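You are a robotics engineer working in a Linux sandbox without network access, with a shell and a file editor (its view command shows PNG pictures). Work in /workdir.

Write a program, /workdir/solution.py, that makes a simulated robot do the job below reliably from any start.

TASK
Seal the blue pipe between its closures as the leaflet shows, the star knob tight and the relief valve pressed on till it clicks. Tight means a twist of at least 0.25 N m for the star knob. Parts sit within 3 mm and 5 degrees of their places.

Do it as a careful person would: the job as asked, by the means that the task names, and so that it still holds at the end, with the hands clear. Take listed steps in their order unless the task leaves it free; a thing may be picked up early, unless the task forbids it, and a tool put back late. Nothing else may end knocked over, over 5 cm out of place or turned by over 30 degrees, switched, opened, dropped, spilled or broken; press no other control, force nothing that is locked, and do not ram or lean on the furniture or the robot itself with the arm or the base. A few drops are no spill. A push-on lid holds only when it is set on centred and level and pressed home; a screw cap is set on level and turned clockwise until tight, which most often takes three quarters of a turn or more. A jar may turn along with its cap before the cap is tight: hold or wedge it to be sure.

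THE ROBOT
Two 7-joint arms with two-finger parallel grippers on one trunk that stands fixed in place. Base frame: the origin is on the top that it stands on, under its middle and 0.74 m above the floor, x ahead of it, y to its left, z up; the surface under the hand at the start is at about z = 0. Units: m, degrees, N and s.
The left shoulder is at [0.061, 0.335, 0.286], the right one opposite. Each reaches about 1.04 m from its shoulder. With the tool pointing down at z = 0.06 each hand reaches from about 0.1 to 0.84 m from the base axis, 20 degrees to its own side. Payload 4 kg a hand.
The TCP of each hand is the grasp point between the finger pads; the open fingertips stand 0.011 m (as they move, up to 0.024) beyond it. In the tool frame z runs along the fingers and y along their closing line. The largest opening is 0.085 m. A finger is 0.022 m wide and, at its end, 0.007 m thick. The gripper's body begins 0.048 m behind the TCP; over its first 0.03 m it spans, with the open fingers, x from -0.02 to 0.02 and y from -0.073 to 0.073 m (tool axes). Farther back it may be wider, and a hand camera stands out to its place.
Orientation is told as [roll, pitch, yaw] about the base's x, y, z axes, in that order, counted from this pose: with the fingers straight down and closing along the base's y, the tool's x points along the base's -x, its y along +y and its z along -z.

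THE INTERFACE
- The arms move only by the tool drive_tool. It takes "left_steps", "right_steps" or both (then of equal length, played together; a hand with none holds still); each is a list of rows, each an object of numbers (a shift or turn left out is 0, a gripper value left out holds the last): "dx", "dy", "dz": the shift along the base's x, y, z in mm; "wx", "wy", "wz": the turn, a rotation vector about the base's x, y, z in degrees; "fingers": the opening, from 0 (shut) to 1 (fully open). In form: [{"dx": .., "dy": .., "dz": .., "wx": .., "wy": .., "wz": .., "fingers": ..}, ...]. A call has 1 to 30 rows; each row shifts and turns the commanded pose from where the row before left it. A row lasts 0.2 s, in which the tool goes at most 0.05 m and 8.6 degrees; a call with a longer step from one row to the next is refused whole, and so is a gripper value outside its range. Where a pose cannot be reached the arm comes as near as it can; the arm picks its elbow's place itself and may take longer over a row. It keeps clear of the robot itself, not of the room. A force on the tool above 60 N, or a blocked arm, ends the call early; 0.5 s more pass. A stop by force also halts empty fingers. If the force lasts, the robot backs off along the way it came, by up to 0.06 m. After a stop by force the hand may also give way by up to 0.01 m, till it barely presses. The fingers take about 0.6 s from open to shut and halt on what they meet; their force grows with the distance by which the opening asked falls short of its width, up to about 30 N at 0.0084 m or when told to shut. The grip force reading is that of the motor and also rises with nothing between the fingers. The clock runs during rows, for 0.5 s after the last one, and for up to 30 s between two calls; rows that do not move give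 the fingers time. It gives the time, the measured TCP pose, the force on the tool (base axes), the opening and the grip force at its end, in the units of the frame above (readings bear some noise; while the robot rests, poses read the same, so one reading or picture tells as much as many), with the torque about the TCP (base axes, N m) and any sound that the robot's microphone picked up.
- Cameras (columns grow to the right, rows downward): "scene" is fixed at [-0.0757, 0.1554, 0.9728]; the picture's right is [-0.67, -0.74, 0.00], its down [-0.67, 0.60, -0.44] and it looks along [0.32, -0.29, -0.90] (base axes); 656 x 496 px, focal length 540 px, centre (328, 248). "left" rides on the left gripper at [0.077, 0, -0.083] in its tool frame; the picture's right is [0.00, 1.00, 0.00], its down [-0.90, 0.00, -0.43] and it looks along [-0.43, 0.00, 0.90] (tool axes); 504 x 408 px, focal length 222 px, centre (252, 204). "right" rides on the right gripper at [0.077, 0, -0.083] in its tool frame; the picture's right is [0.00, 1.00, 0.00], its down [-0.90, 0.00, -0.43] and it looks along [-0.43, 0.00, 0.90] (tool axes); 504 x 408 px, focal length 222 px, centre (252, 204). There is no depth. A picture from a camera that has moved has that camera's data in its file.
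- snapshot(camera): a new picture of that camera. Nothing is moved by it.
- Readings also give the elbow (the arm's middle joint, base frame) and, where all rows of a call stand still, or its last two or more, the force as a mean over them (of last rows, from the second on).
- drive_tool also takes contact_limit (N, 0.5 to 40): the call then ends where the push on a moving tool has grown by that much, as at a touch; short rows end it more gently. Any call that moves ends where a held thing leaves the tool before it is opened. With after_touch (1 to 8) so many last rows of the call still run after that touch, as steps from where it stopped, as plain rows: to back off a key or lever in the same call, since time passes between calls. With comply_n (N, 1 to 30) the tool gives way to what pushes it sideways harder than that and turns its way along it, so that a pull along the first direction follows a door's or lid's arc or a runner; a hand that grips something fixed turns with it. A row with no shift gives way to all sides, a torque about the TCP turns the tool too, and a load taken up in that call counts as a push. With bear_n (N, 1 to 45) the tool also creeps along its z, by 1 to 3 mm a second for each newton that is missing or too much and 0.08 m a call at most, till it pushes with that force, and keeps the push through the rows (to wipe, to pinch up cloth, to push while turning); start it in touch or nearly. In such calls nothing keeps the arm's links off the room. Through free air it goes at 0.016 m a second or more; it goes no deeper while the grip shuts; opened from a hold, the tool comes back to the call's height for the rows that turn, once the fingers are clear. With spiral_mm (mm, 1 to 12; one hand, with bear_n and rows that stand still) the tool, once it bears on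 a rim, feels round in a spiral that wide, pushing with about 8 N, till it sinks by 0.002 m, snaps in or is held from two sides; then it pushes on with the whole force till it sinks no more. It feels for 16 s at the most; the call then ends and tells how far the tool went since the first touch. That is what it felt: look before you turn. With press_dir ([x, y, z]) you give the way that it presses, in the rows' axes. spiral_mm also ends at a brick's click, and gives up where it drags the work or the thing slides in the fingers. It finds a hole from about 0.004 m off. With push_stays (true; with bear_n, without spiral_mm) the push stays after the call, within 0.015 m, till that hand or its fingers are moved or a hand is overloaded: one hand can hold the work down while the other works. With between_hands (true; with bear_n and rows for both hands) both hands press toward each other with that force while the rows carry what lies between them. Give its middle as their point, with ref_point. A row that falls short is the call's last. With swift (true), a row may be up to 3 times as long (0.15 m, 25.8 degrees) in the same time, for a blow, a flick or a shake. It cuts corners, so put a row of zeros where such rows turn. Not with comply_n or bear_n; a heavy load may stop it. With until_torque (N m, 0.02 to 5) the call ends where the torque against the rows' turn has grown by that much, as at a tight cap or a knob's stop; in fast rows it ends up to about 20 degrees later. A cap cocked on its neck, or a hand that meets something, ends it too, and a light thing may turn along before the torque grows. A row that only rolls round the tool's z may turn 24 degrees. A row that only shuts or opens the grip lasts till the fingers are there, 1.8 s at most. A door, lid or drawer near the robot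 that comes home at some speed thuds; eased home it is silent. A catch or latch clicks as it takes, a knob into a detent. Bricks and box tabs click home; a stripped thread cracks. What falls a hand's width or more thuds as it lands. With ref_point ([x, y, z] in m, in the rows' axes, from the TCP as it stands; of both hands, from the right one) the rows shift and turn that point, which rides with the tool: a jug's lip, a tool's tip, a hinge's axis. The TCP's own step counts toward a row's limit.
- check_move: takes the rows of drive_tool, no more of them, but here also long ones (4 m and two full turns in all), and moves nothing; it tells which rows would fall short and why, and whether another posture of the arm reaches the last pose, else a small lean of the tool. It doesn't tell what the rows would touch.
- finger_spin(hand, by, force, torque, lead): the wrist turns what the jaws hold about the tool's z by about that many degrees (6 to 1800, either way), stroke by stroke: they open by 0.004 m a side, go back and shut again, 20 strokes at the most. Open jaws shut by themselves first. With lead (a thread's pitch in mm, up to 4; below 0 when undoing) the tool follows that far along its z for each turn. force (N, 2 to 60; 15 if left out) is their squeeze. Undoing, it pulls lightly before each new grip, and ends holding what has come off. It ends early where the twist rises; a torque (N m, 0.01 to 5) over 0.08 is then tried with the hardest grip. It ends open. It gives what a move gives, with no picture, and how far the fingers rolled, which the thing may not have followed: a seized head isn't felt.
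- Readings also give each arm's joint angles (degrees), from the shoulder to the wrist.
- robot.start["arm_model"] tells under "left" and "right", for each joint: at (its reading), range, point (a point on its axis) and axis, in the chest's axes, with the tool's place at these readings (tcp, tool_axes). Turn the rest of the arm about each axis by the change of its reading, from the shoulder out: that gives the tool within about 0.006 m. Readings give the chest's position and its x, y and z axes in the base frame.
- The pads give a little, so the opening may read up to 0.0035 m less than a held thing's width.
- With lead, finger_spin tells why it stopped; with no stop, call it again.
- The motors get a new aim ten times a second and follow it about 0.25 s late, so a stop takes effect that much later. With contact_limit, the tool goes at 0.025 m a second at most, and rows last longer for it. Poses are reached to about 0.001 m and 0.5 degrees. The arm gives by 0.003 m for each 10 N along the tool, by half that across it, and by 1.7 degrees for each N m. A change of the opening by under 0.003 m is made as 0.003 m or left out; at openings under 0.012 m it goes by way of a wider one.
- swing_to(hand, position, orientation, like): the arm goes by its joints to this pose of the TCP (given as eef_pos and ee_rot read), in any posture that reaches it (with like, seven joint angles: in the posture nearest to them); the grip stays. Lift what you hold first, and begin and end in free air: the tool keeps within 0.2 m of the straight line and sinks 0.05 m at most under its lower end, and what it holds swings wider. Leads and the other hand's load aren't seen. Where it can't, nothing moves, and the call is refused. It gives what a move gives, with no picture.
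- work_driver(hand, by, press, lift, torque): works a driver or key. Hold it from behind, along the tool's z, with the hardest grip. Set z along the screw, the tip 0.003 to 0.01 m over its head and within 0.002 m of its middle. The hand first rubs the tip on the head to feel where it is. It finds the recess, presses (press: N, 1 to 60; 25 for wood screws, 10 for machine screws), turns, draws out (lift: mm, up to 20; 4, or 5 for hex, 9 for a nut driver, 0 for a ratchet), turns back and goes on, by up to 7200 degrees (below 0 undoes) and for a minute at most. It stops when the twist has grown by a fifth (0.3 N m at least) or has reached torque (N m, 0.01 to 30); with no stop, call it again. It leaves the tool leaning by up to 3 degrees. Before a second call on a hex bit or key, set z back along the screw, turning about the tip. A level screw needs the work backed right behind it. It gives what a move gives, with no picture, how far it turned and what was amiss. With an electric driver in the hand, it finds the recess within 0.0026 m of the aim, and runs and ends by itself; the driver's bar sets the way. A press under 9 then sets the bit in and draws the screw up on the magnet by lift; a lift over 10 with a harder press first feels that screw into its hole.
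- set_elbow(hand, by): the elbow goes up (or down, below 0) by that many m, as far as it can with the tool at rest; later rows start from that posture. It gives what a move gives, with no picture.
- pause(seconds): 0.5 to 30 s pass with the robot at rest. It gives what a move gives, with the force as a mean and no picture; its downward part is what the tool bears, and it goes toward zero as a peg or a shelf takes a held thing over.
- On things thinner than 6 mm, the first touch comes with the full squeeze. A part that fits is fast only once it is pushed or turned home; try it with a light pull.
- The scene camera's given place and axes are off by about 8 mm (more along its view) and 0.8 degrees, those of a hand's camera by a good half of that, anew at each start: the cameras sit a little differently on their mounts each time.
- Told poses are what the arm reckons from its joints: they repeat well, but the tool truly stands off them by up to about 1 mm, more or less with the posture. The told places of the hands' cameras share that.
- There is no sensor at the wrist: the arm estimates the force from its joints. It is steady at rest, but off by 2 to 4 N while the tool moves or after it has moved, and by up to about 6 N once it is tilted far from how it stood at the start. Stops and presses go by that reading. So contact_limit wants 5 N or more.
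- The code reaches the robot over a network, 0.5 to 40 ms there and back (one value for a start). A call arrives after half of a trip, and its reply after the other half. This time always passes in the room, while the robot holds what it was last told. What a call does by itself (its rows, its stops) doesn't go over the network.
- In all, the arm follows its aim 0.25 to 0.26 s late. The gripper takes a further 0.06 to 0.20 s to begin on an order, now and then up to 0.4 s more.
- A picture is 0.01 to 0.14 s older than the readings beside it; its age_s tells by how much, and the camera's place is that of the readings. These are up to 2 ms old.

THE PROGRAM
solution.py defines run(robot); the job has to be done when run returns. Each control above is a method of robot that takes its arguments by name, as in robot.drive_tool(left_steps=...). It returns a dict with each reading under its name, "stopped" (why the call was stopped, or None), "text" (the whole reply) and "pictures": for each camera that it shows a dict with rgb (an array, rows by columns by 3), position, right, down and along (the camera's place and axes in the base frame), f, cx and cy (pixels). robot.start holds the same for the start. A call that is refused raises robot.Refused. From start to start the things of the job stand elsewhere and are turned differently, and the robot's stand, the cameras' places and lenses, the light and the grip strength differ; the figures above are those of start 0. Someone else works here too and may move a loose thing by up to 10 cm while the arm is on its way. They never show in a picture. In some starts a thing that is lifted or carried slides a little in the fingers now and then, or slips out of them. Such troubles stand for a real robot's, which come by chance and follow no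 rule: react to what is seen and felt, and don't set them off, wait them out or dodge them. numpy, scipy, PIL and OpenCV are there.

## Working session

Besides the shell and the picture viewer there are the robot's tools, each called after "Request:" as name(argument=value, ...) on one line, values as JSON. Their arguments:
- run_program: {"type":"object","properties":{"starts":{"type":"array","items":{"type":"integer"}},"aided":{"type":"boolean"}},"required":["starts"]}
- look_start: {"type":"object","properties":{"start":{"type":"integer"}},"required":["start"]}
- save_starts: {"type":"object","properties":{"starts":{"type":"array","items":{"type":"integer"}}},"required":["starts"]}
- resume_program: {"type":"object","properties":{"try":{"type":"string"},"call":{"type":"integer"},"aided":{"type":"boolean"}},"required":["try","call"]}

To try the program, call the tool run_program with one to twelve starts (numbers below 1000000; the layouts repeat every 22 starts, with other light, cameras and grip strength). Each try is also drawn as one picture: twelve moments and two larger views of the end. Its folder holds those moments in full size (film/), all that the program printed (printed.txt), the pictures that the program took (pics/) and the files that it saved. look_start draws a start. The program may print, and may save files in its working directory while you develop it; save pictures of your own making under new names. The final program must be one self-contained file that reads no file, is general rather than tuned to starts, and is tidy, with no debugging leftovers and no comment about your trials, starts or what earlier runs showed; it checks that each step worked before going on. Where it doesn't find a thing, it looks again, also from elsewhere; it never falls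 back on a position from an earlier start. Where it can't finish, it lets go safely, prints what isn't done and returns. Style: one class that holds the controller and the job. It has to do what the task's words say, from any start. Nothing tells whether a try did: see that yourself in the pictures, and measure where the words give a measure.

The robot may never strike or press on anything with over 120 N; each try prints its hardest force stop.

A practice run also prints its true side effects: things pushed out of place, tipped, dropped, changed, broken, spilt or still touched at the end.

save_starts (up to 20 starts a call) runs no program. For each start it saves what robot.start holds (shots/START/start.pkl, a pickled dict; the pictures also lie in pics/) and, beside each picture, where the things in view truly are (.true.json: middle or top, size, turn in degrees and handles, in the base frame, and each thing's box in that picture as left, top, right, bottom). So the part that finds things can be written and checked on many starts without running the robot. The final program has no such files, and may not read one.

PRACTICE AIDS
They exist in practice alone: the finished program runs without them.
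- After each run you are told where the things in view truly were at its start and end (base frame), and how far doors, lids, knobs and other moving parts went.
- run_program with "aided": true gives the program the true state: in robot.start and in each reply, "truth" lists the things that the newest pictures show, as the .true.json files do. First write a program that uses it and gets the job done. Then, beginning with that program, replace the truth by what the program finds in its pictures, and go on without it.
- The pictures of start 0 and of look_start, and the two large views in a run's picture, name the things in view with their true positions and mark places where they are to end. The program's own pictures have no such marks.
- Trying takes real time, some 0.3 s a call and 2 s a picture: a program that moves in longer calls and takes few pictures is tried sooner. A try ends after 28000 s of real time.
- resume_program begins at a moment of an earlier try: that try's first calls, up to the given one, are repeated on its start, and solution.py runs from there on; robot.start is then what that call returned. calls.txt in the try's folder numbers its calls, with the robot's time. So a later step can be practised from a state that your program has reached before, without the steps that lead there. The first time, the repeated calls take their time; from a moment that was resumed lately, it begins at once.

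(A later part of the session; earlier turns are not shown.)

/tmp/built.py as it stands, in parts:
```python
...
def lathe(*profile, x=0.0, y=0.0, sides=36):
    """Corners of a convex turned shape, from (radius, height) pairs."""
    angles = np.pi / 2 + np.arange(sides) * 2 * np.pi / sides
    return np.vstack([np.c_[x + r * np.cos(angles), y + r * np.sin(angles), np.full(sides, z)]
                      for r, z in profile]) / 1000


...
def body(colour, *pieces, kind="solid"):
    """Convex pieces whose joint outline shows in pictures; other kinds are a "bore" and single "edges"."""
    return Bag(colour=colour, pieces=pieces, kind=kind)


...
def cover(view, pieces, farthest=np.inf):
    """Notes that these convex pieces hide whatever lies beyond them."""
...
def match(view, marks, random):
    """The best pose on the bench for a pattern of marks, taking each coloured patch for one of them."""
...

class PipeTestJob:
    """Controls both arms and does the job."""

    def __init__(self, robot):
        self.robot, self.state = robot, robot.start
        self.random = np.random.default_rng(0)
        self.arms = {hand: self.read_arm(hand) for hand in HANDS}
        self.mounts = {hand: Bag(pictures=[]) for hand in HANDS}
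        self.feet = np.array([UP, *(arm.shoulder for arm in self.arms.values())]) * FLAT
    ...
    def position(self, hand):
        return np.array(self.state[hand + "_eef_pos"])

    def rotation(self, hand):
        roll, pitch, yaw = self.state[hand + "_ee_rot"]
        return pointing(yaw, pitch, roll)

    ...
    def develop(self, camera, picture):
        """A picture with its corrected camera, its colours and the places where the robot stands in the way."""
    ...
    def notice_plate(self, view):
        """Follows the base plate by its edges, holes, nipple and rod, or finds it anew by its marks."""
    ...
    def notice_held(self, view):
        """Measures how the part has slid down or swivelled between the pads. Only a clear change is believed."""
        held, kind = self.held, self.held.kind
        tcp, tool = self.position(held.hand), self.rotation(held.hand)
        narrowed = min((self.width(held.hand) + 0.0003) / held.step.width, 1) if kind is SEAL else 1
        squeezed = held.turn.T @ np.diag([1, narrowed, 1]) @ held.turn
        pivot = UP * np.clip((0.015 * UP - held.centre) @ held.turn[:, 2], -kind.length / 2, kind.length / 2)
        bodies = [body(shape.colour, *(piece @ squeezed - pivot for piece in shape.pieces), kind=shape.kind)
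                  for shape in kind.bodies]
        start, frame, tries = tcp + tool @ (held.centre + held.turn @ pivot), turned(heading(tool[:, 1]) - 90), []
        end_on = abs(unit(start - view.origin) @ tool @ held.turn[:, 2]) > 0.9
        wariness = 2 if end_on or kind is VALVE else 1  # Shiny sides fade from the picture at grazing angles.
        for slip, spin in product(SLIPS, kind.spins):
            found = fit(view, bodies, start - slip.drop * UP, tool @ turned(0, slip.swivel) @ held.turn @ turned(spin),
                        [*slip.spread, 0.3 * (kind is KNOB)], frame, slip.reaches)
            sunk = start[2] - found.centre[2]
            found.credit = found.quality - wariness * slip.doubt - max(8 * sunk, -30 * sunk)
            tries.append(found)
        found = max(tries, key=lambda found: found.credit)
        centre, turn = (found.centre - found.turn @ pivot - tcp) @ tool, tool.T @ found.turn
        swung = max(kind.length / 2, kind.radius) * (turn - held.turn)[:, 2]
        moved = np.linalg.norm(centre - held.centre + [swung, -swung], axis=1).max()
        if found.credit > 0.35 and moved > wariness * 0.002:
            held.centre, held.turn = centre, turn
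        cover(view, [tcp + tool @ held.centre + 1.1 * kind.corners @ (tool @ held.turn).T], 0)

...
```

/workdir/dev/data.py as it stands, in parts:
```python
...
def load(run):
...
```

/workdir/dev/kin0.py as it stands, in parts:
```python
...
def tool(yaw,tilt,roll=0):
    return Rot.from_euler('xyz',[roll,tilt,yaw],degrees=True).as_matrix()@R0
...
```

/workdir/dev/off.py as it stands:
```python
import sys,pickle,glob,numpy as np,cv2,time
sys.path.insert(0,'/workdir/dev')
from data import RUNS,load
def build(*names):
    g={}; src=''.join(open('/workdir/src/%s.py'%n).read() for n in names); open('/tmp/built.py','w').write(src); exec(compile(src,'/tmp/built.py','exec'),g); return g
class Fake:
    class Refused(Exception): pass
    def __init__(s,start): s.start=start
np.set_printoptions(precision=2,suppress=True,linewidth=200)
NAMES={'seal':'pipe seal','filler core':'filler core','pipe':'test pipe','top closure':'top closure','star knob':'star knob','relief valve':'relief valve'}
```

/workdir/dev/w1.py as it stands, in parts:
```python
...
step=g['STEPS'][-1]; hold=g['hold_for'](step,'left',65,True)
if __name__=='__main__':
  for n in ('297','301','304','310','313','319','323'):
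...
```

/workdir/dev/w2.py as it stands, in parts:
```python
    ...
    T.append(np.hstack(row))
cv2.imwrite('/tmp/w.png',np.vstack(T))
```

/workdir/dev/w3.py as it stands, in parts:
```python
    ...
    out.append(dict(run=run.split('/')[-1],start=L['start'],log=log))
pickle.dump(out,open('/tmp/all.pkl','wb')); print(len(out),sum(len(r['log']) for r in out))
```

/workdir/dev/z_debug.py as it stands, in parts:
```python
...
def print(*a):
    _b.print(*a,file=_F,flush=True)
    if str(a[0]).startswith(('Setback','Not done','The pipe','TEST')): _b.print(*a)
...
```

```bash
cd /workdir/dev; sed -n 640,700p ../runs/044_start5/debug.txt | grep -v "^         \|joints" | cut -c1-250; cat > w4.py <<'EOF'
# margins of the slip hypotheses on all recorded held pictures
from off import *
from scipy.spatial.transform import Rotation
def make(edit=None):
    src=''.join(open('/workdir/src/%s.py'%n).read() for n in ('a_head','b_robot','c_see','d_move','e_job'))
    a='''        centre, turn = (found.centre - found.turn @ pivot - tcp) @ tool, tool.T @ found.turn\n'''
    assert a in src
    src=src.replace(a,a+'''        view.tries=tries; view.new=Bag(centre=centre,turn=turn); view.pivot=pivot\n''')
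    if edit: src=edit(src)
    g={}; exec(src,g); return g
ALL=pickle.load(open('/tmp/all.pkl','rb'))
def views(g,want):
    Bag=g['Bag']
    for r in ALL:
        job=None
        for e in r['log']:
            if 'file' not in e or not want(e): continue
            job=job or g['PipeTestJob'](Fake(r['start']))
            job.state=e['state']; m=job.mounts[e['cam']]; m.origin,m.axes=e['mount']; m.pictures=[0]*9; job.held=None
            p=dict(e['pic']); p['rgb']=cv2.imread(e['file'])[...,::-1].copy()
            yield job,e,job.develop(e['cam'],p)
def held(g,e,job):
    h=e['held']; step=next(s for s in g['STEPS'][min(e['seated'],6):]+g['STEPS'] if s.kind.name==h['kind'])
    return g['Bag'](hand=h['hand'],centre=h['centre'],turn=h['turn'],step=step,kind=step.kind)
def margins(g,kind):
    R=[]
    for job,e,v in views(g,lambda e:e['held'] and e['held']['kind']==kind and e['held']['hand']==e['cam']):
        job.held=H=held(g,e,job); c0,t0=H.centre,H.turn; job.notice_held(v); tcp,T=job.position(e['cam']),job.rotation(e['cam'])
        far=[t for t in v.tries if np.linalg.norm((t.centre-t.turn@v.pivot-tcp)@T-c0+np.outer([1,-1],max(H.kind.length/2,H.kind.radius)*((T.T@t.turn)-t0)[:,2]),axis=1).max()>.004]
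        near=[t for t in v.tries if not any(t is f for f in far)]
        R.append((max([t.credit for t in far],default=-1)-max([t.credit for t in near],default=-1),v.tries[0].quality,e['run'],e['n'],e['file']))
    return sorted(R,reverse=True)
if __name__=='__main__':
    g=make(); R=margins(g,sys.argv[1]); print(len(R),np.percentile([r[1] for r in R],[0,5,25,50,75]))
    for r in R[:25]: print('%.2f %.2f'%r[:2],*r[2:4])
EOF
time python3 w4.py "relief valve"
```

```text
   1070.1 r swing_to dev3 -> [ 181.4 -363.8  271. ] [-0.1, 45.0, 19.7] F [-0.3, -0.9, -0.7] w 85.2 0.0 
   LOOK 126 right 0.2s noplate [(0.3, 0.18)]
  PLAN relief valve [  61.  -403.    11.2] right cost 4.69 pick 1.83 drop 0.39 tilt 45 slant 45 [-47.8  53.5  31.5 133.4 -21.5  46.7  35. ]
   1071.9 r drive 1x{'fingers': 1.0}  -> [ 181.5 -364.   271. ] [0.0, 45.0, 19.6] F [-0.7, -1.2, -0.3] w 85.2 0.0 
   1076.7 r swing_to dev0 -> [ 117.9 -455.4  306. ] [46.5, 19.6, 48.4] F [0.9, -1.4, 0.1] w 85.2 0.1 
   1080.5 r swing_to dev0 -> [  87.7 -441.4  283.3] [42.7, -23.1, 68.7] F [1.3, -2.7, 0.9] w 85.2 0.0 
   1084.4 r swing_to dev3 -> [  70.  -422.6  262.1] [0.2, -45.1, 114.7] F [0.9, -2.7, -0.5] w 85.2 0.1 
   LOOK 127 right 0.1s plate q0.46 s0.85 u7.8 [171.2  30.7] yaw-77.9 e[-0.8  5.7 -0.5]
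   1086.3 r drive 4x{'dx': 0.02, 'dy': -0.01, 'dz': -23.81, 'wx': -0.01, 'wy': -0.04}  -> [  70.  -422.3  166.6] [-0.3, -45.1, 115.0] F [1.6, -2.2, -0.2] w 85.2 0.1 
   LOOK 128 right 0.1s plate q0.44 s0.78 u13.1 [171.4  36. ] yaw-77.4 e[-0.6 11.  -0.5]
   1088.4 r drive 1x{'fingers': 0.37}  -> [  70.  -422.4  166.9] [-0.3, -44.9, 115.0] F [2.0, -1.8, -0.3] w 31.6 0.0 
   1089.9 r drive 3x{'dx': -0.28, 'dy': 0.89, 'dz': -26.68, 'wy': 0.08, 'wz': 0.03}  -> [  68.8 -419.3   86.1] [0.0, -45.0, 115.0] F [1.0, -1.9, 0.1] w 31.6 0.0 
   LOOK 129 right 0.1s noplate [(0.29, 0.85)]
   1093.5 r drive 2x{'dx': 0.18, 'dy': -0.22, 'dz': -29.62, 'wz': -0.05} {'contact_limit': 12} -> [  69.3 -420.1   27.1] [-0.1, -44.9, 115.0] F [0.4, -2.0, 0.8] w 31.6 0.0 
   LOOK 130 right 0.1s noplate [(0.22, 0.79)]
   1095.0 r drive 1x{'fingers': 0.0}  -> [  69.4 -420.2   27.3] [-0.1, -44.8, 115.0] F [0.5, -2.5, 0.8] w 22.0 36.0 
   1098.2 r drive 12x{'dz': 19.55}  -> [  69.  -420.3  262.1] [0.1, -45.2, 114.9] F [1.2, -0.7, -0.9] w 21.6 35.9 
   LOOK 131 right 0.1s plate q0.49 s0.84 u7.8 [166.4  30.5] yaw-75.7 e[-5.6  5.5 -0.5] | HELD q[0.26, 0.31, 0.3, 0.2, 0.48, 0.46, 0.53] s0.71 d[ 0.1 -0.1  0.1] r[0.  0.1 0. ] e[-3.3  4.9 10. ] T46 now e[-3.4  4.9 10.2] T46
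   1102.3 r swing_to dev0 -> [ 280.5 -370.2  312.3] [-31.1, 3.9, -161.2] F [0.6, -2.3, -0.7] w 21.6 36.0 
   1105.5 r swing_to dev1 -> [ 273.7 -117.8  287. ] [-14.8, 37.6, -79.8] F [1.1, -1.4, -1.0] w 21.6 36.3 
   1107.3 r swing_to dev0 -> [196.9 -42.5 277.4] [0.4, 45.1, -44.8] F [0.7, -2.4, -0.1] w 21.6 35.8 
   LOOK 132 right 0.1s plate q0.78 s0.35 u5.1 [170.7  24.7] yaw-76.1 e[-1.3 -0.3 -0.5] | HELD q[0.34, 0.44, 0.45, 0.38, 0.57, 0.29, 0.76] s0.76 d[ 9.6 -0.2  4.3] r[ 0.1 39.7  0.1] e[-1.5 -0.2 -1. ] T44 ADOPT now e[-1.5 -0.2 -1. ] T44
   1110.1 r drive 8x{'dx': -0.82, 'dy': 0.87, 'dz': 1.6, 'wx': -3.91, 'wy': -3.87}  -> [191.3 -35.4 289.5] [-0.2, 0.9, -45.2] F [1.0, -0.6, -3.1] w 21.6 35.6 
   1111.0 r drive 1x{'dx': -0.92, 'dy': -0.16, 'dz': 0.74, 'wx': 0.32, 'wy': -0.06, 'wz': 0.26}  -> [189.8 -35.7 290.6] [0.1, 1.3, -44.6] F [2.7, -0.7, -1.6] w 21.6 35.7 
   1111.9 r drive 1x{'dx': 0.58, 'dy': 0.14, 'dz': -0.36, 'wx': -0.17, 'wy': -0.13, 'wz': -0.34}  -> [191.  -35.7 290.6] [0.1, 1.3, -45.1] F [3.0, -0.7, -2.2] w 21.6 35.6 
Setback: something is in the way of the right hand
   LOOK 133 scene 0.1s noplate [(0.0, 0.0)]
  TRUTH [('relief valve', [0.186, -0.03, 0.261], 0)]
STEP relief valve 1111.9
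   1116.6 r swing_to dev3 -> [207.3 -37.  289.2] [5.8, 1.0, -99.6] F [2.9, -0.1, -2.2] w 21.6 36.1 
   1118.5 r swing_to dev1 -> [192.3 -36.5 286.7] [2.3, 1.6, -115.0] F [1.7, -1.7, -1.2] w 21.6 36.2 
   1119.7 r swing_to dev2 -> [183.2 -36.4 286.2] [0.0, 0.9, -120.0] F [2.8, -0.4, -2.0] w 21.6 35.9 
   LOOK 134 right 0.1s plate q0.79 s0.80 u2.1 [172.2  23.6] yaw-76.5 e[ 0.2 -1.4 -0.5] | HELD q[0.58, 0.59, 0.57, 0.56, 0.58, 0.59, 0.58] s0.76 d[-0.   0.1 -0. ] r[-0.1 -0.  -0. ] e[-0.  -1.4 -1. ] now e[-0.1 -1.3 -1. ]
   1121.0 r drive 1x{'dx': -0.26, 'dy': -1.54, 'dz': -0.02, 'wx': 0.12, 'wy': -0.16}  -> [183.1 -38.4 286. ] [0.0, 0.9, -119.9] F [3.0, -0.5, -0.9] w 21.6 36.1 
   1129.0 r drive 30x{'dx': -0.01, 'dy': 0.02, 'dz': -6.04, 'wy': -0.01} {'contact_limit': 8} -> [182.8 -38.4 106.3] [0.3, 1.5, -119.8] F [1.4, -0.2, -0.4] w 21.6 35.9 
      foot 55.1 (rest 33.5)
   LOOK 135 right 0.1s plate q0.54 s0.65 u1.5 [172.2  23.4] yaw-76.2 e[ 0.2 -1.6 -0.5] | HELD q[0.39, 0.39, 0.4, 0.1, 0.19, 0.3, 0.18] s0.75 d[-0.   0.2 -0. ] r[ 0. -0.  0.] e[-0.1 -1.2 -0.9] T1 now e[-0.2 -1.1 -0.9] T1
   1130.3 r drive 1x{'dx': 0.53, 'dy': 0.36, 'dz': 0.04, 'wx': -0.25, 'wy': 0.4}  -> [183.1 -37.2 105.9] [0.1, 0.8, -119.9] F [1.5, -1.9, -2.5] w 21.6 35.9 
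   1131.2 r drive 1x{'dx': 0.23, 'dy': -0.84, 'dz': 0.44, 'wx': 0.26, 'wy': -0.12, 'wz': 0.1}  -> [184.  -38.8 106.5] [0.3, 1.4, -119.9] F [1.8, -0.1, -2.5] w 21.6 35.5 
   1132.2 r drive 1x{'dx': -0.67, 'dy': 0.76, 'dz': -0.16, 'wx': -0.16, 'wy': 0.35, 'wz': 0.1}  -> [182.9 -37.3 106.1] [-0.2, 1.0, -119.9] F [2.0, -1.4, -2.6] w 21.6 35.9 
   1134.3 r drive 7x{'dx': 0.06, 'dy': -0.1, 'dz': -4.77, 'wx': -0.01, 'wy': -0.04} {'contact_limit': 10} -> [183.  -37.3  83.9] [0.2, 1.4, -119.8] F [2.7, 2.1, -2.1] w 21.6 36.2 ["stopped in row 7 (right hand): the force on the tool changed by as mu
      foot 32.7 (rest 33.5)
   1135.5 r drive 1x{'fingers': 0.39}  -> [183.8 -38.5  83.8] [0.3, 1.1, -119.8] F [2.0, -0.6, -1.3] w 33.1 0.1 
   LOOK 136 right 0.0s noplate [(0.43, 0.65)]
      SEAT relief valve foot 33.3 (rest 33.5, home 28.0) q0.50 s1.00 [-0.3  0.4] tilt 0  e[-0.2 -0.4 -0.7] T1
   1137.0 r drive 2x{'dz': 21.61}  -> [183.2 -39.1 126.8] [0.3, 1.2, -119.8] F [2.0, 1.5, -0.1] w 33.1 0.0 
   1138.4 r drive 1x{'fingers': 0.0}  -> [183.3 -38.9 126.6] [0.3, 1.1, -119.8] F [1.9, 1.5, 0.3] w 0.0 26.7 
   1139.5 r drive 1x{'dx': 3.53, 'dy': 7.51, 'dz': -22.59}  -> [186.8 -31.3 104.2] [0.3, 1.0, -119.8] F [2.3, 0.3, -2.1] w 0.0 26.9 
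   1140.4 r drive 1x{'dx': 0.05, 'dy': -0.06, 'dz': -2.0}  -> [186.9 -30.6 102.1] [0.3, 1.1, -119.8] F [1.2, 0.9, -0.8] w 0.0 26.7 
   1141.4 r drive 1x{'dx': -0.07, 'dy': -0.79, 'dz': -2.0}  -> [186.7 -31.8 100.1] [0.3, 1.1, -119.8] F [2.1, 0.3, -2.1] w 0.0 26.6 
140 [0.15 0.39 0.54 0.65 0.75]
0.10 0.34 044_start5 132
0.01 0.42 029_start26 81
-0.01 0.42 034_start1 82
-0.02 0.38 026_start26 72
-0.03 0.44 034_start1 81
-0.04 0.37 034_start1 70
-0.04 0.26 044_start5 131
-0.05 0.37 045_start3 102
-0.05 0.15 045_start3 101
-0.05 0.40 029_start26 82
-0.07 0.69 047_start109 62
-0.08 0.40 047_start105 73
-0.09 0.69 044_start7 74
-0.10 0.56 034_start1 72
-0.10 0.73 028_start6 125
-0.10 0.76 028_start12 130
-0.11 0.47 034_start26 77
-0.11 0.59 029_start23 85
-0.13 0.37 034_start26 78
-0.14 0.48 045_start3 103
-0.14 0.43 034_start1 71
-0.17 0.83 028_start12 121
-0.17 0.64 034_start23 73
-0.17 0.64 045_start11 82
-0.17 0.80 040_start5 88
real	0m10.164s
user	0m10.044s
sys	0m0.124s
```

```bash
cd /workdir/dev; cat > w5.py <<'EOF'
from w4 import *
g=make(); Bag=g['Bag']
L=[('044_start5',132),('029_start26',81),('034_start1',82),('026_start26',72),('034_start1',70),('045_start3',102),('045_start3',101),('047_start109',62),('047_start105',73),('044_start7',74),('028_start6',125),('034_start26',77)]
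T=[]
for job,e,v in views(g,lambda e:(e['run'],e['n']) in L):
    job.held=H=held(g,e,job); cov=v.cover.copy(); c0=job.position(e['cam'])+job.rotation(e['cam'])@H.centre; job.notice_held(v); v.cover=cov
    u,w=g['project'](v,c0).astype(int); u-=48; w-=54
    im=np.clip(v.rgb[w:w+96,u:u+96,::-1]**.8*150,0,255).astype(np.uint8); im=cv2.resize(im,None,fx=4,fy=4,interpolation=cv2.INTER_CUBIC)
    for t,col in ((v.tries[0],(0,255,0)),(max(v.tries[1:],key=lambda t:t.credit),(0,0,255))):
        pts,nr=g['outline'](v,H.kind.bodies[0],t.centre-t.turn@v.pivot,t.turn); px=g['project'](v,pts[g['visible'](v,pts)])
        for q in px: cv2.circle(im,tuple(np.rint((q-(u,w)+.5)*4).astype(int).tolist()),1,col,-1)
    tr=[t for t in e['truth'] or [] if t['name']=='relief valve']
    cv2.putText(im,'%s %d T%s'%(e['run'],e['n'],tr and tr[0].get('tilt')),(4,16),0,.5,(0,255,0),1); T.append(im)
while len(T)%4: T.append(0*T[0])
cv2.imwrite('/tmp/w.png',np.vstack([np.hstack(T[i:i+4]) for i in range(0,len(T),4)]))
EOF
python3 w5.py
```

```text
(no output)
```

View /tmp/w.png

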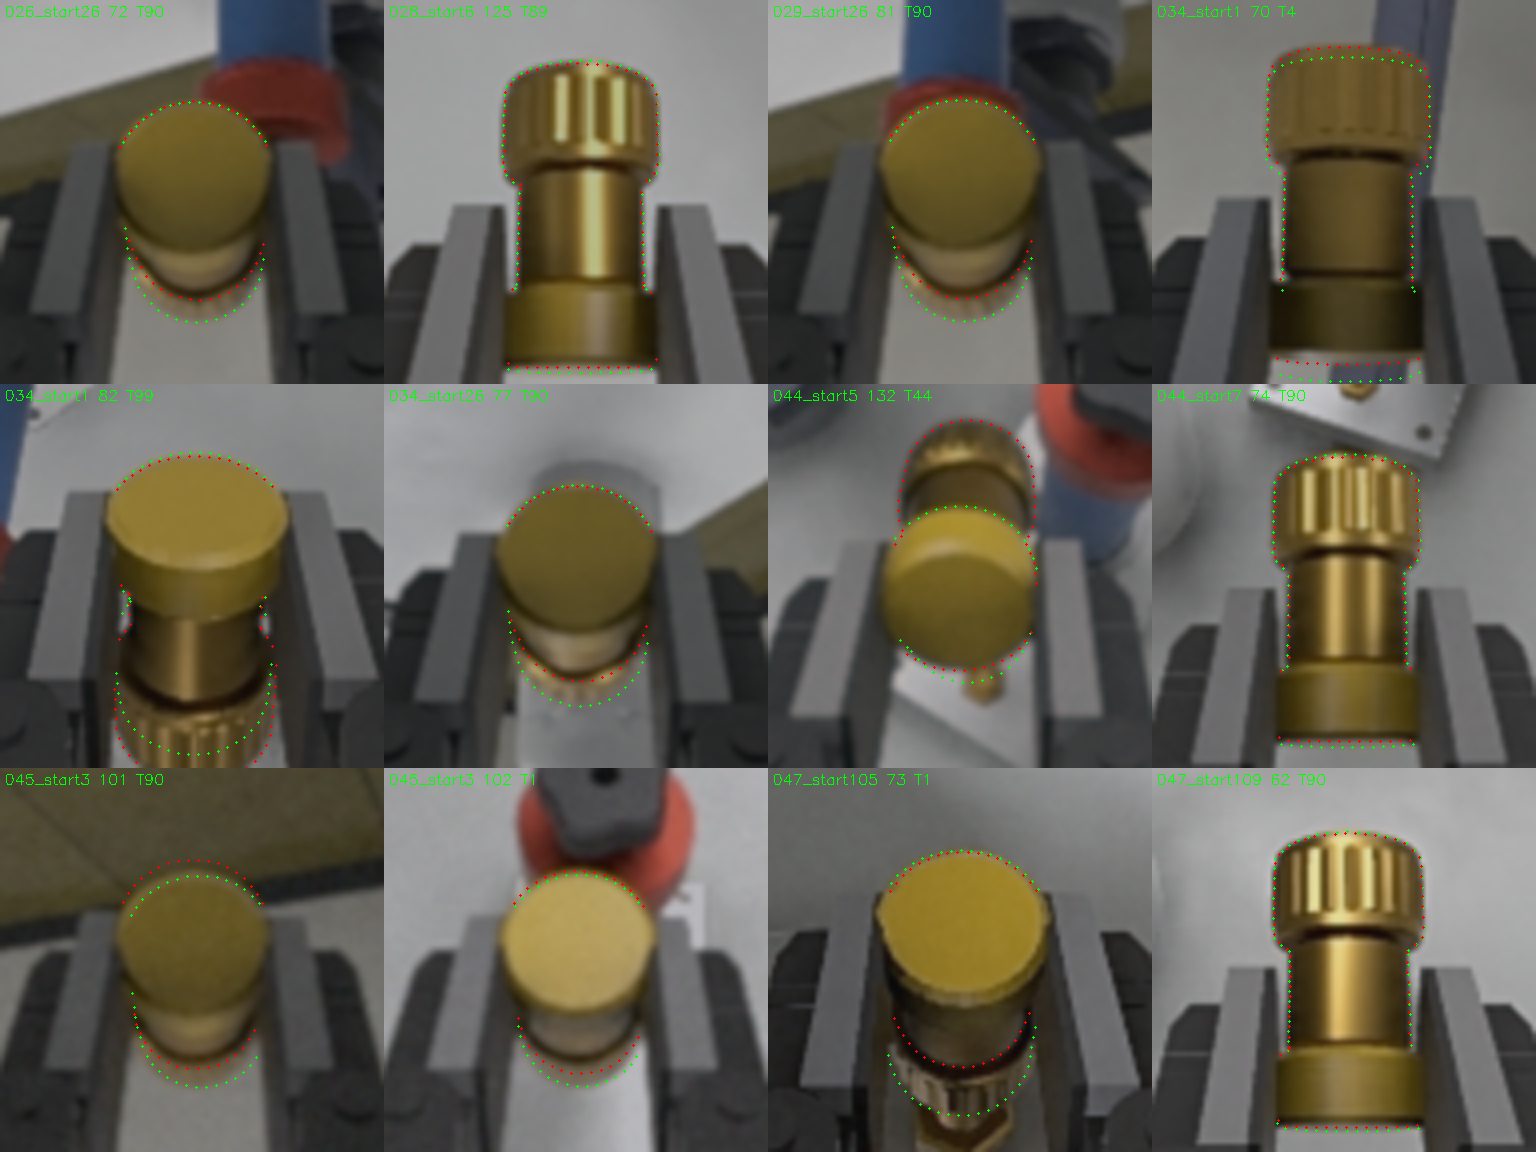

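```bash
cd /workdir/dev; cat > w6.py <<'EOF'
from w4 import *
import json
def variant(g,name):
    V=g['VALVE']; lathe,body=g['lathe'],g['body']; cap=V.bodies[0].pieces[2]
    if name=='base': return
    z,r,col=name
    V.bodies=[V.bodies[0],body(col,lathe((r,z),(8.7,min(z+2,14)),(8.7,14)) if r>8.7 else lathe((r,z),(r,14)),cap)]
def perturbed(g):
    ok=n=0; Bag=g['Bag']; rnd=np.random.default_rng(1); bad=0
    for job,e,v in views(g,lambda e:e['held'] and e['held']['kind']=='relief valve' and e['held']['hand']==e['cam'] and e['run'] not in('044_start5','034_start1')):
        cov=v.cover.copy()
        for ang in (-25,25,-12,12):
            v.cover=cov.copy(); job.held=H=held(g,e,job); c0,t0=H.centre,H.turn
            piv=c0+t0[:,2]*0.014; Rm=g['turned'](0,ang); H.centre,H.turn=piv+Rm@(c0-piv),Rm@t0
            job.notice_held(v); n+=1; ok+=g['angle_between'](H.turn[:,2],t0[:,2])<4
    return ok,n
for name in ['base',(-5,8.7,'brass'),(-4,8.7,'brass'),(-6,8.7,'brass'),(-6,10,'dark'),(-6,10.5,'dark'),(-6,10,None)]:
    g=make(); variant(g,name); R=[r for r in margins(g,'relief valve')]
    print(name,np.percentile([r[1] for r in R],[0,5,25,50,75]),'true+',[round(float(r[0]),2) for r in R if r[2] in('044_start5','034_start1') and r[3] in(131,132,70,82)],'false',[round(float(r[0]),2) for r in R if r[2] not in('044_start5','034_start1')][:10],perturbed(g),flush=True)
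EOF
time python3 w6.py
```

```text
base [0.15 0.39 0.54 0.65 0.75] true+ [0.1, -0.01, -0.04, -0.04] false [0.01, -0.02, -0.05, -0.05, -0.05, -0.07, -0.08, -0.09, -0.1, -0.1] (np.int64(183), 504)
(-5, 8.7, 'brass') [0.1  0.4  0.48 0.57 0.69] true+ [-0.09, -0.1, -0.12, -0.12] false [-0.04, -0.06, -0.07, -0.07, -0.11, -0.12, -0.12, -0.14, -0.14, -0.15] (np.int64(119), 504)
(-4, 8.7, 'brass') [0.1  0.41 0.47 0.57 0.69] true+ [-0.05, -0.09, -0.09, -0.11] false [-0.05, -0.08, -0.08, -0.08, -0.09, -0.11, -0.12, -0.13, -0.13, -0.14] (np.int64(99), 504)
(-6, 8.7, 'brass') [0.09 0.4  0.47 0.56 0.67] true+ [-0.03, -0.1, -0.1, -0.11] false [-0.04, -0.06, -0.06, -0.07, -0.12, -0.12, -0.13, -0.14, -0.14, -0.15] (np.int64(95), 504)
(-6, 10, 'dark') [0.14 0.35 0.49 0.58 0.68] true+ [0.05, 0.04, -0.0, -0.04] false [-0.1, -0.11, -0.13, -0.13, -0.14, -0.16, -0.18, -0.19, -0.19, -0.2] (np.int64(121), 504)
(-6, 10.5, 'dark') [0.16 0.37 0.48 0.57 0.68] true+ [0.12, 0.05, 0.03, -0.07] false [-0.11, -0.12, -0.14, -0.14, -0.16, -0.17, -0.17, -0.19, -0.2, -0.21] (np.int64(124), 504)
(-6, 10, None) [0.39 0.5  0.56 0.62 0.7 ] true+ [-0.01, -0.06, -0.11, -0.14] false [-0.09, -0.11, -0.11, -0.14, -0.16, -0.16, -0.16, -0.17, -0.17, -0.19] (np.int64(140), 504)
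real	3m24.176s
user	3m23.985s
sys	0m0.275s
```

```bash
cd /workdir; python3 - <<'EOF'
import cv2,numpy as np,json
T=[]
for n in ('337','345','347','353','356','360','366','370','372','374'):
    im=cv2.imread('/workdir/runs/046_start105/pics/%s_left.png'%n)[180:330,180:330]; j=json.load(open('/workdir/runs/046_start105/pics/%s_left.json'%n)); print(n,j['position'],j['along'])
    im=cv2.resize(im,None,fx=2.6,fy=2.6,interpolation=cv2.INTER_CUBIC); im=np.clip(im.astype(float)*1.6,0,255).astype(np.uint8); cv2.putText(im,n,(4,16),0,.55,(0,255,0),1); T.append(im)
T+=[0*T[0]]*2
cv2.imwrite('/tmp/w.png',np.vstack([np.hstack(T[i:i+4]) for i in (0,4,8)]))
EOF
```

```text
337 [0.1557, 0.2543, 0.2038] [-0.3025, -0.2956, -0.9061]
345 [0.1563, 0.2531, 0.3865] [-0.303, -0.2972, -0.9055]
347 [0.1554, 0.253, 0.2032] [-0.3011, -0.3006, -0.905]
353 [0.1566, 0.2533, 0.203] [-0.3027, -0.2995, -0.9048]
356 [0.1561, 0.2532, 0.2033] [-0.3026, -0.2992, -0.9049]
360 [0.1577, 0.2533, 0.2031] [-0.303, -0.2995, -0.9048]
366 [0.155, 0.2544, 0.2024] [-0.3056, -0.3035, -0.9025]
370 [0.157, 0.2545, 0.1762] [-0.2965, -0.2992, -0.907]
372 [0.1566, 0.2547, 0.2064] [-0.2951, -0.298, -0.9078]
374 [0.1569, 0.2548, 0.2362] [-0.295, -0.2981, -0.9078]
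```

View /tmp/w.png

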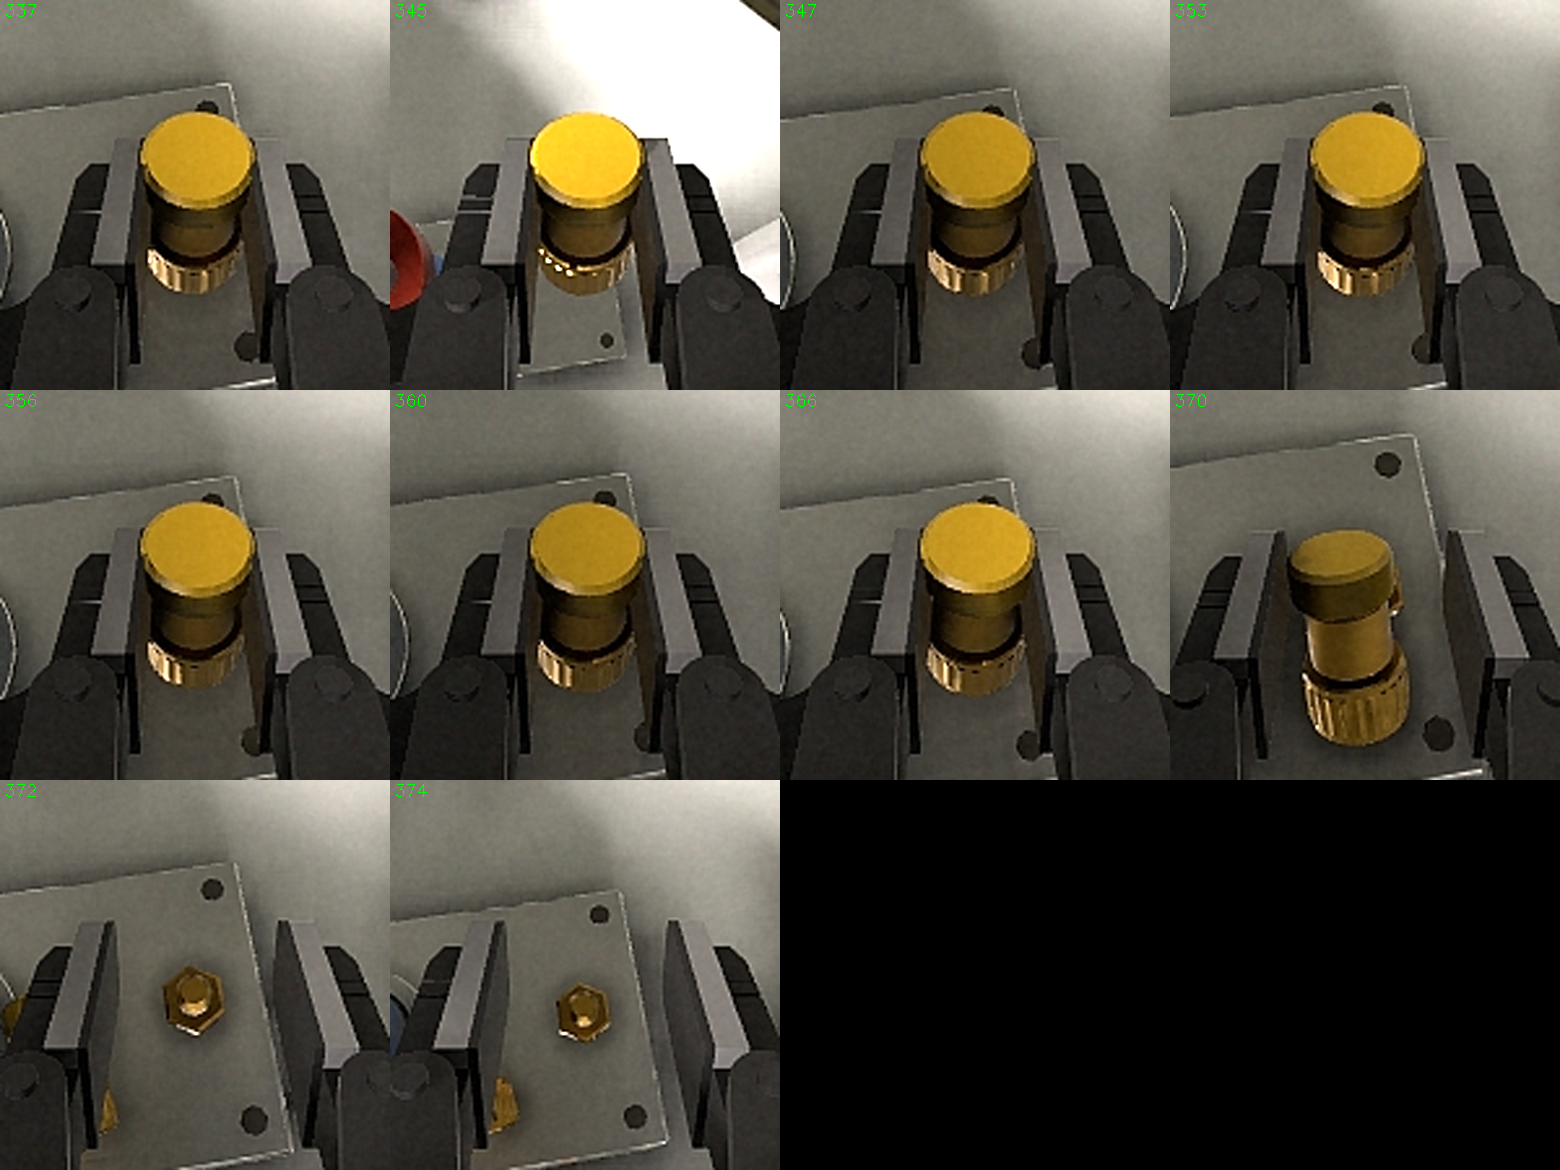

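```bash
cd /workdir; python3 - <<'EOF'
import glob,re,numpy as np,collections
D=collections.defaultdict(list); C=collections.Counter()
for f in sorted(glob.glob('runs/0[2-4]*/debug.txt')):
    if f[5:8]<'026': continue
    L=open(f).read().split('\n')
    for i,l in enumerate(L):
        m=re.match(r'\s+foot ([\d.-]+) \(rest ([\d.]+)\)',l)
        if m:
            foot,rest=map(float,m.groups())
            if foot<rest+4 and any("'fingers'" in x for x in L[i+1:i+3]): D[rest].append((round(foot-rest,1),f[5:-10],'snap' in L[i-1] or 'click' in L[i-1]))
for k,v in D.items():
    v.sort(); print(k,len(v),np.percentile([x[0] for x in v],[0,5,50,95,100]),v[:5],sum(x[2] for x in v))
EOF
```

```text
20.0 76 [-4.9   -0.4    0.     1.575  2.8  ] [(-4.9, '043_start4', False), (-0.9, '045_start8', False), (-0.4, '043_start16', False), (-0.4, '044_start10', False), (-0.4, '044_start2', False)] 0
28.0 34 [-3.2   -0.605  0.05   0.435  0.6  ] [(-3.2, '044_start10', False), (-0.8, '045_start4', False), (-0.5, '041_start7', False), (-0.3, '043_start3', False), (-0.3, '045_start2', False)] 0
140.0 30 [-1.2   -1.    -0.7    0.075  0.4  ] [(-1.2, '047_start109', False), (-1.0, '043_start9', False), (-1.0, '044_start1', False), (-1.0, '044_start12', False), (-1.0, '045_start4', False)] 0
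152.0 27 [-0.7  -0.57 -0.2   0.3   1.7 ] [(-0.7, '043_start13', False), (-0.6, '043_start4', False), (-0.5, '044_start7', False), (-0.5, '045_start2', False), (-0.5, '047_start105', False)] 0
179.0 25 [-0.1   0.    0.3   0.58  0.8 ] [(-0.1, '047_start109', False), (0.0, '043_start3', False), (0.0, '044_start10', False), (0.0, '045_start20', False), (0.0, '045_start4', False)] 0
33.5 19 [-0.8  -0.62  0.    0.8   0.8 ] [(-0.8, '044_start5', False), (-0.6, '044_start16', False), (-0.6, '045_start11', False), (-0.5, '044_start1', False), (-0.3, '045_start23', False)] 0
```

```bash
cd /workdir; grep -H "SEAT filler" runs/0[34]*/debug.txt | awk '{ if ($6>23.5 || $6<17.5) print }' | cut -c1-200;  grep -H "SEAT filler" runs/0[34]*/debug.txt | wc -l; for k in "lower seal" pipe "upper seal" "top closure" "star knob" "relief valve"; do grep -H "SEAT $k" runs/0[34]*/debug.txt | python3 -c "
import sys,re,numpy as np
R=[(float(m.group(1))-float(m.group(2)),float(m.group(3)),l[5:17]) for l in sys.stdin for m in [re.search(r'foot ([\d.-]+) \(rest ([\d.]+).* q([\d.]+)',l)]]
print('$k',len(R),np.percentile([r[0] for r in R],[0,5,50,95,100]).round(1),np.percentile([r[1] for r in R],[0,5,25,50]).round(2),[(round(r[0],1),r[1],r[2]) for r in R if r[0]>4])"; done
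```

```text
runs/044_start5/debug.txt:      SEAT filler core foot 34.5 (rest 20.0, home 20.0) q0.64 s1.00 [-0.1  0. ] tilt 1  e[ 0.6 -1.6 14.5]
runs/044_start5/debug.txt:      SEAT filler core foot 33.4 (rest 20.0, home 20.0) q0.62 s1.00 [-0.2 -0.4] tilt 1  e[ 1.4 -1.8 13.4]
43
lower seal 40 [-1.1 -1.  -0.2  0.3  1.3] [0.69 0.73 0.76 0.77] []
pipe 34 [-1.7 -1.5 -0.8 -0.3 -0.2] [0.51 0.62 0.69 0.73] []
upper seal 30 [-2.1 -1.6 -0.9 -0.4  0.2] [0.5  0.56 0.65 0.67] []
top closure 27 [-0.8 -0.5 -0.1  0.2  0.3] [0.36 0.47 0.6  0.69] []
star knob 44 [-7.6 -7.4 -0.1  1.1  1.1] [0.64 0.76 0.81 0.85] []
relief valve 38 [-6.4 -6.1 -1.6  1.4  1.8] [0.4  0.53 0.59 0.68] []
```

```bash
cd /workdir/dev; grep -B12 -A3 "SEAT filler core foot 3" ../runs/044_start5/debug.txt | grep "LOOK\|SEAT" | cut -c1-150; cat > w7.py <<'EOF'
from w4 import *
import re
from itertools import product
def seats(name):
    S={}
    for r in ALL:
        n=None
        for l in open('/workdir/runs/%s/debug.txt'%r['run']):
            m=re.match(r'\s+LOOK (\d+)',l)
            if m: n=int(m.group(1))
            if 'SEAT '+name in l: S[r['run'],n]=l
    return S
def prepared(g,name):
    S=seats(name); Bag=g['Bag']; step=next(s for s in g['STEPS'] if s.name==name)
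    for job,e,v in views(g,lambda e:(e['run'],e['n']) in S):
        job.plate=Bag(centre=e['plate'][0],turn=e['plate'][1],error=.002); job.seated=g['STEPS'][:e['seated']]; job.notice_plate(v)
        yield job,e,v,step,S[e['run'],e['n']]
if __name__=='__main__':
    g=make(); T=[]
    for job,e,v,step,l in prepared(g,'filler core'):
        place=job.place(step); spread=[.0007]*2+[.005,.02,.02,0]
        tr=[g['fit'](v,step.kind.bodies,place.centre+lift*g['UP'],place.turn,spread,floor=step.rim) for lift in(0,.008,.016)]
        print(e['run'],e['n'],'tilt %.0f'%g['angle_between'](job.rotation(e['cam'])[:,2],-g['UP']),[(round(1000*float(t.centre[2]-.057),1),round(float(t.quality),2)) for t in tr])
        best=max(tr,key=lambda t:t.quality-3*np.linalg.norm(t.centre-place.centre))
        if best.centre[2]>.082 or len(T)<1:
            im=np.clip(v.rgb[...,::-1]*170,0,255).astype(np.uint8); im=cv2.resize(im,None,fx=3,fy=3,interpolation=cv2.INTER_CUBIC)
            for t,col in((tr[0],(0,255,0)),(tr[2],(0,0,255))):
                pts,nr=g['outline'](v,step.kind.bodies[0],t.centre,t.turn); px=g['project'](v,pts[g['visible'](v,pts)])
                for q in px: cv2.circle(im,tuple(np.rint((q+.5)*3).astype(int).tolist()),1,col,-1)
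            T.append(im[400:1200,500:1000])
    cv2.imwrite('/tmp/w.png',np.hstack(T))
EOF
python3 w7.py
```

```text
   LOOK 46 right 0.4s plate q0.71 s0.71 u2.3 [173.4  22.9] yaw-76.1 e[ 1.4 -1.1 -0.5] | HELD q[0.76, 0.8, 0.72, 0.68, 0.82, 0.67, 0.83] s0.83 d[ 0.3 -
   LOOK 47 right 1.3s plate q0.70 s0.58 u2.4 [173.   23.2] yaw-75.9 e[ 1.  -0.8 -0.5] | HELD q[0.72, 0.71, 0.58, 0.6, 0.72, 0.52, 0.51] s0.83 d[ 0.  -
   LOOK 48 right 31.0s plate q0.74 s0.83 u1.6 [173.  23.] yaw-76.0 e[ 1.  -1.  -0.5]
      SEAT filler core foot 34.5 (rest 20.0, home 20.0) q0.64 s1.00 [-0.1  0. ] tilt 1  e[ 0.6 -1.6 14.5]
   LOOK 49 right 0.4s plate q0.73 s0.83 u1.6 [172.8  23.3] yaw-76.0 e[ 0.8 -0.7 -0.5]
      SEAT filler core foot 20.2 (rest 20.0, home 20.0) q0.62 s1.00 [ 0.3 -0.3] tilt 2  e[ 0.8 -1.6  0.2]
   LOOK 51 right 0.5s plate q0.77 s0.61 u2.2 [173.1  23.3] yaw-75.9 e[ 1.1 -0.7 -0.5] | HELD q[0.73, 0.75, 0.74, 0.63, 0.76, 0.56, 0.56] s0.85 d[0.3 0
   LOOK 52 right 0.5s plate q0.76 s0.61 u2.2 [173.1  23.4] yaw-76.0 e[ 1.1 -0.6 -0.5] | HELD q[0.72, 0.74, 0.73, 0.61, 0.75, 0.58, 0.53] s0.85 d[0.3 0
   LOOK 53 right 0.5s plate q0.74 s0.83 u1.6 [173.   23.2] yaw-76.0 e[ 1.  -0.8 -0.5]
      SEAT filler core foot 33.4 (rest 20.0, home 20.0) q0.62 s1.00 [-0.2 -0.4] tilt 1  e[ 1.4 -1.8 13.4]
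   LOOK 54 right 0.5s plate q0.74 s0.83 u1.6 [173.   23.2] yaw-75.9 e[ 1.  -0.8 -0.5]Traceback (most recent call last):
  File "/workdir/dev/w7.py", line 20, in <module>
    for job,e,v,step,l in prepared(g,'filler core'):
                          ~~~~~~~~^^^^^^^^^^^^^^^^^
  File "/workdir/dev/w7.py", line 14, in prepared
    S=seats(name); Bag=g['Bag']; step=next(s for s in g['STEPS'] if s.name==name)
  File "/workdir/dev/w7.py", line 8, in seats
    for l in open('/workdir/runs/%s/debug.txt'%r['run']):
             ~~~~^^^^^^^^^^^^^^^^^^^^^^^^^^^^^^^^^^^^^^^
FileNotFoundError: [Errno 2] No such file or directory: '/workdir/runs/026_start23/debug.txt'
```

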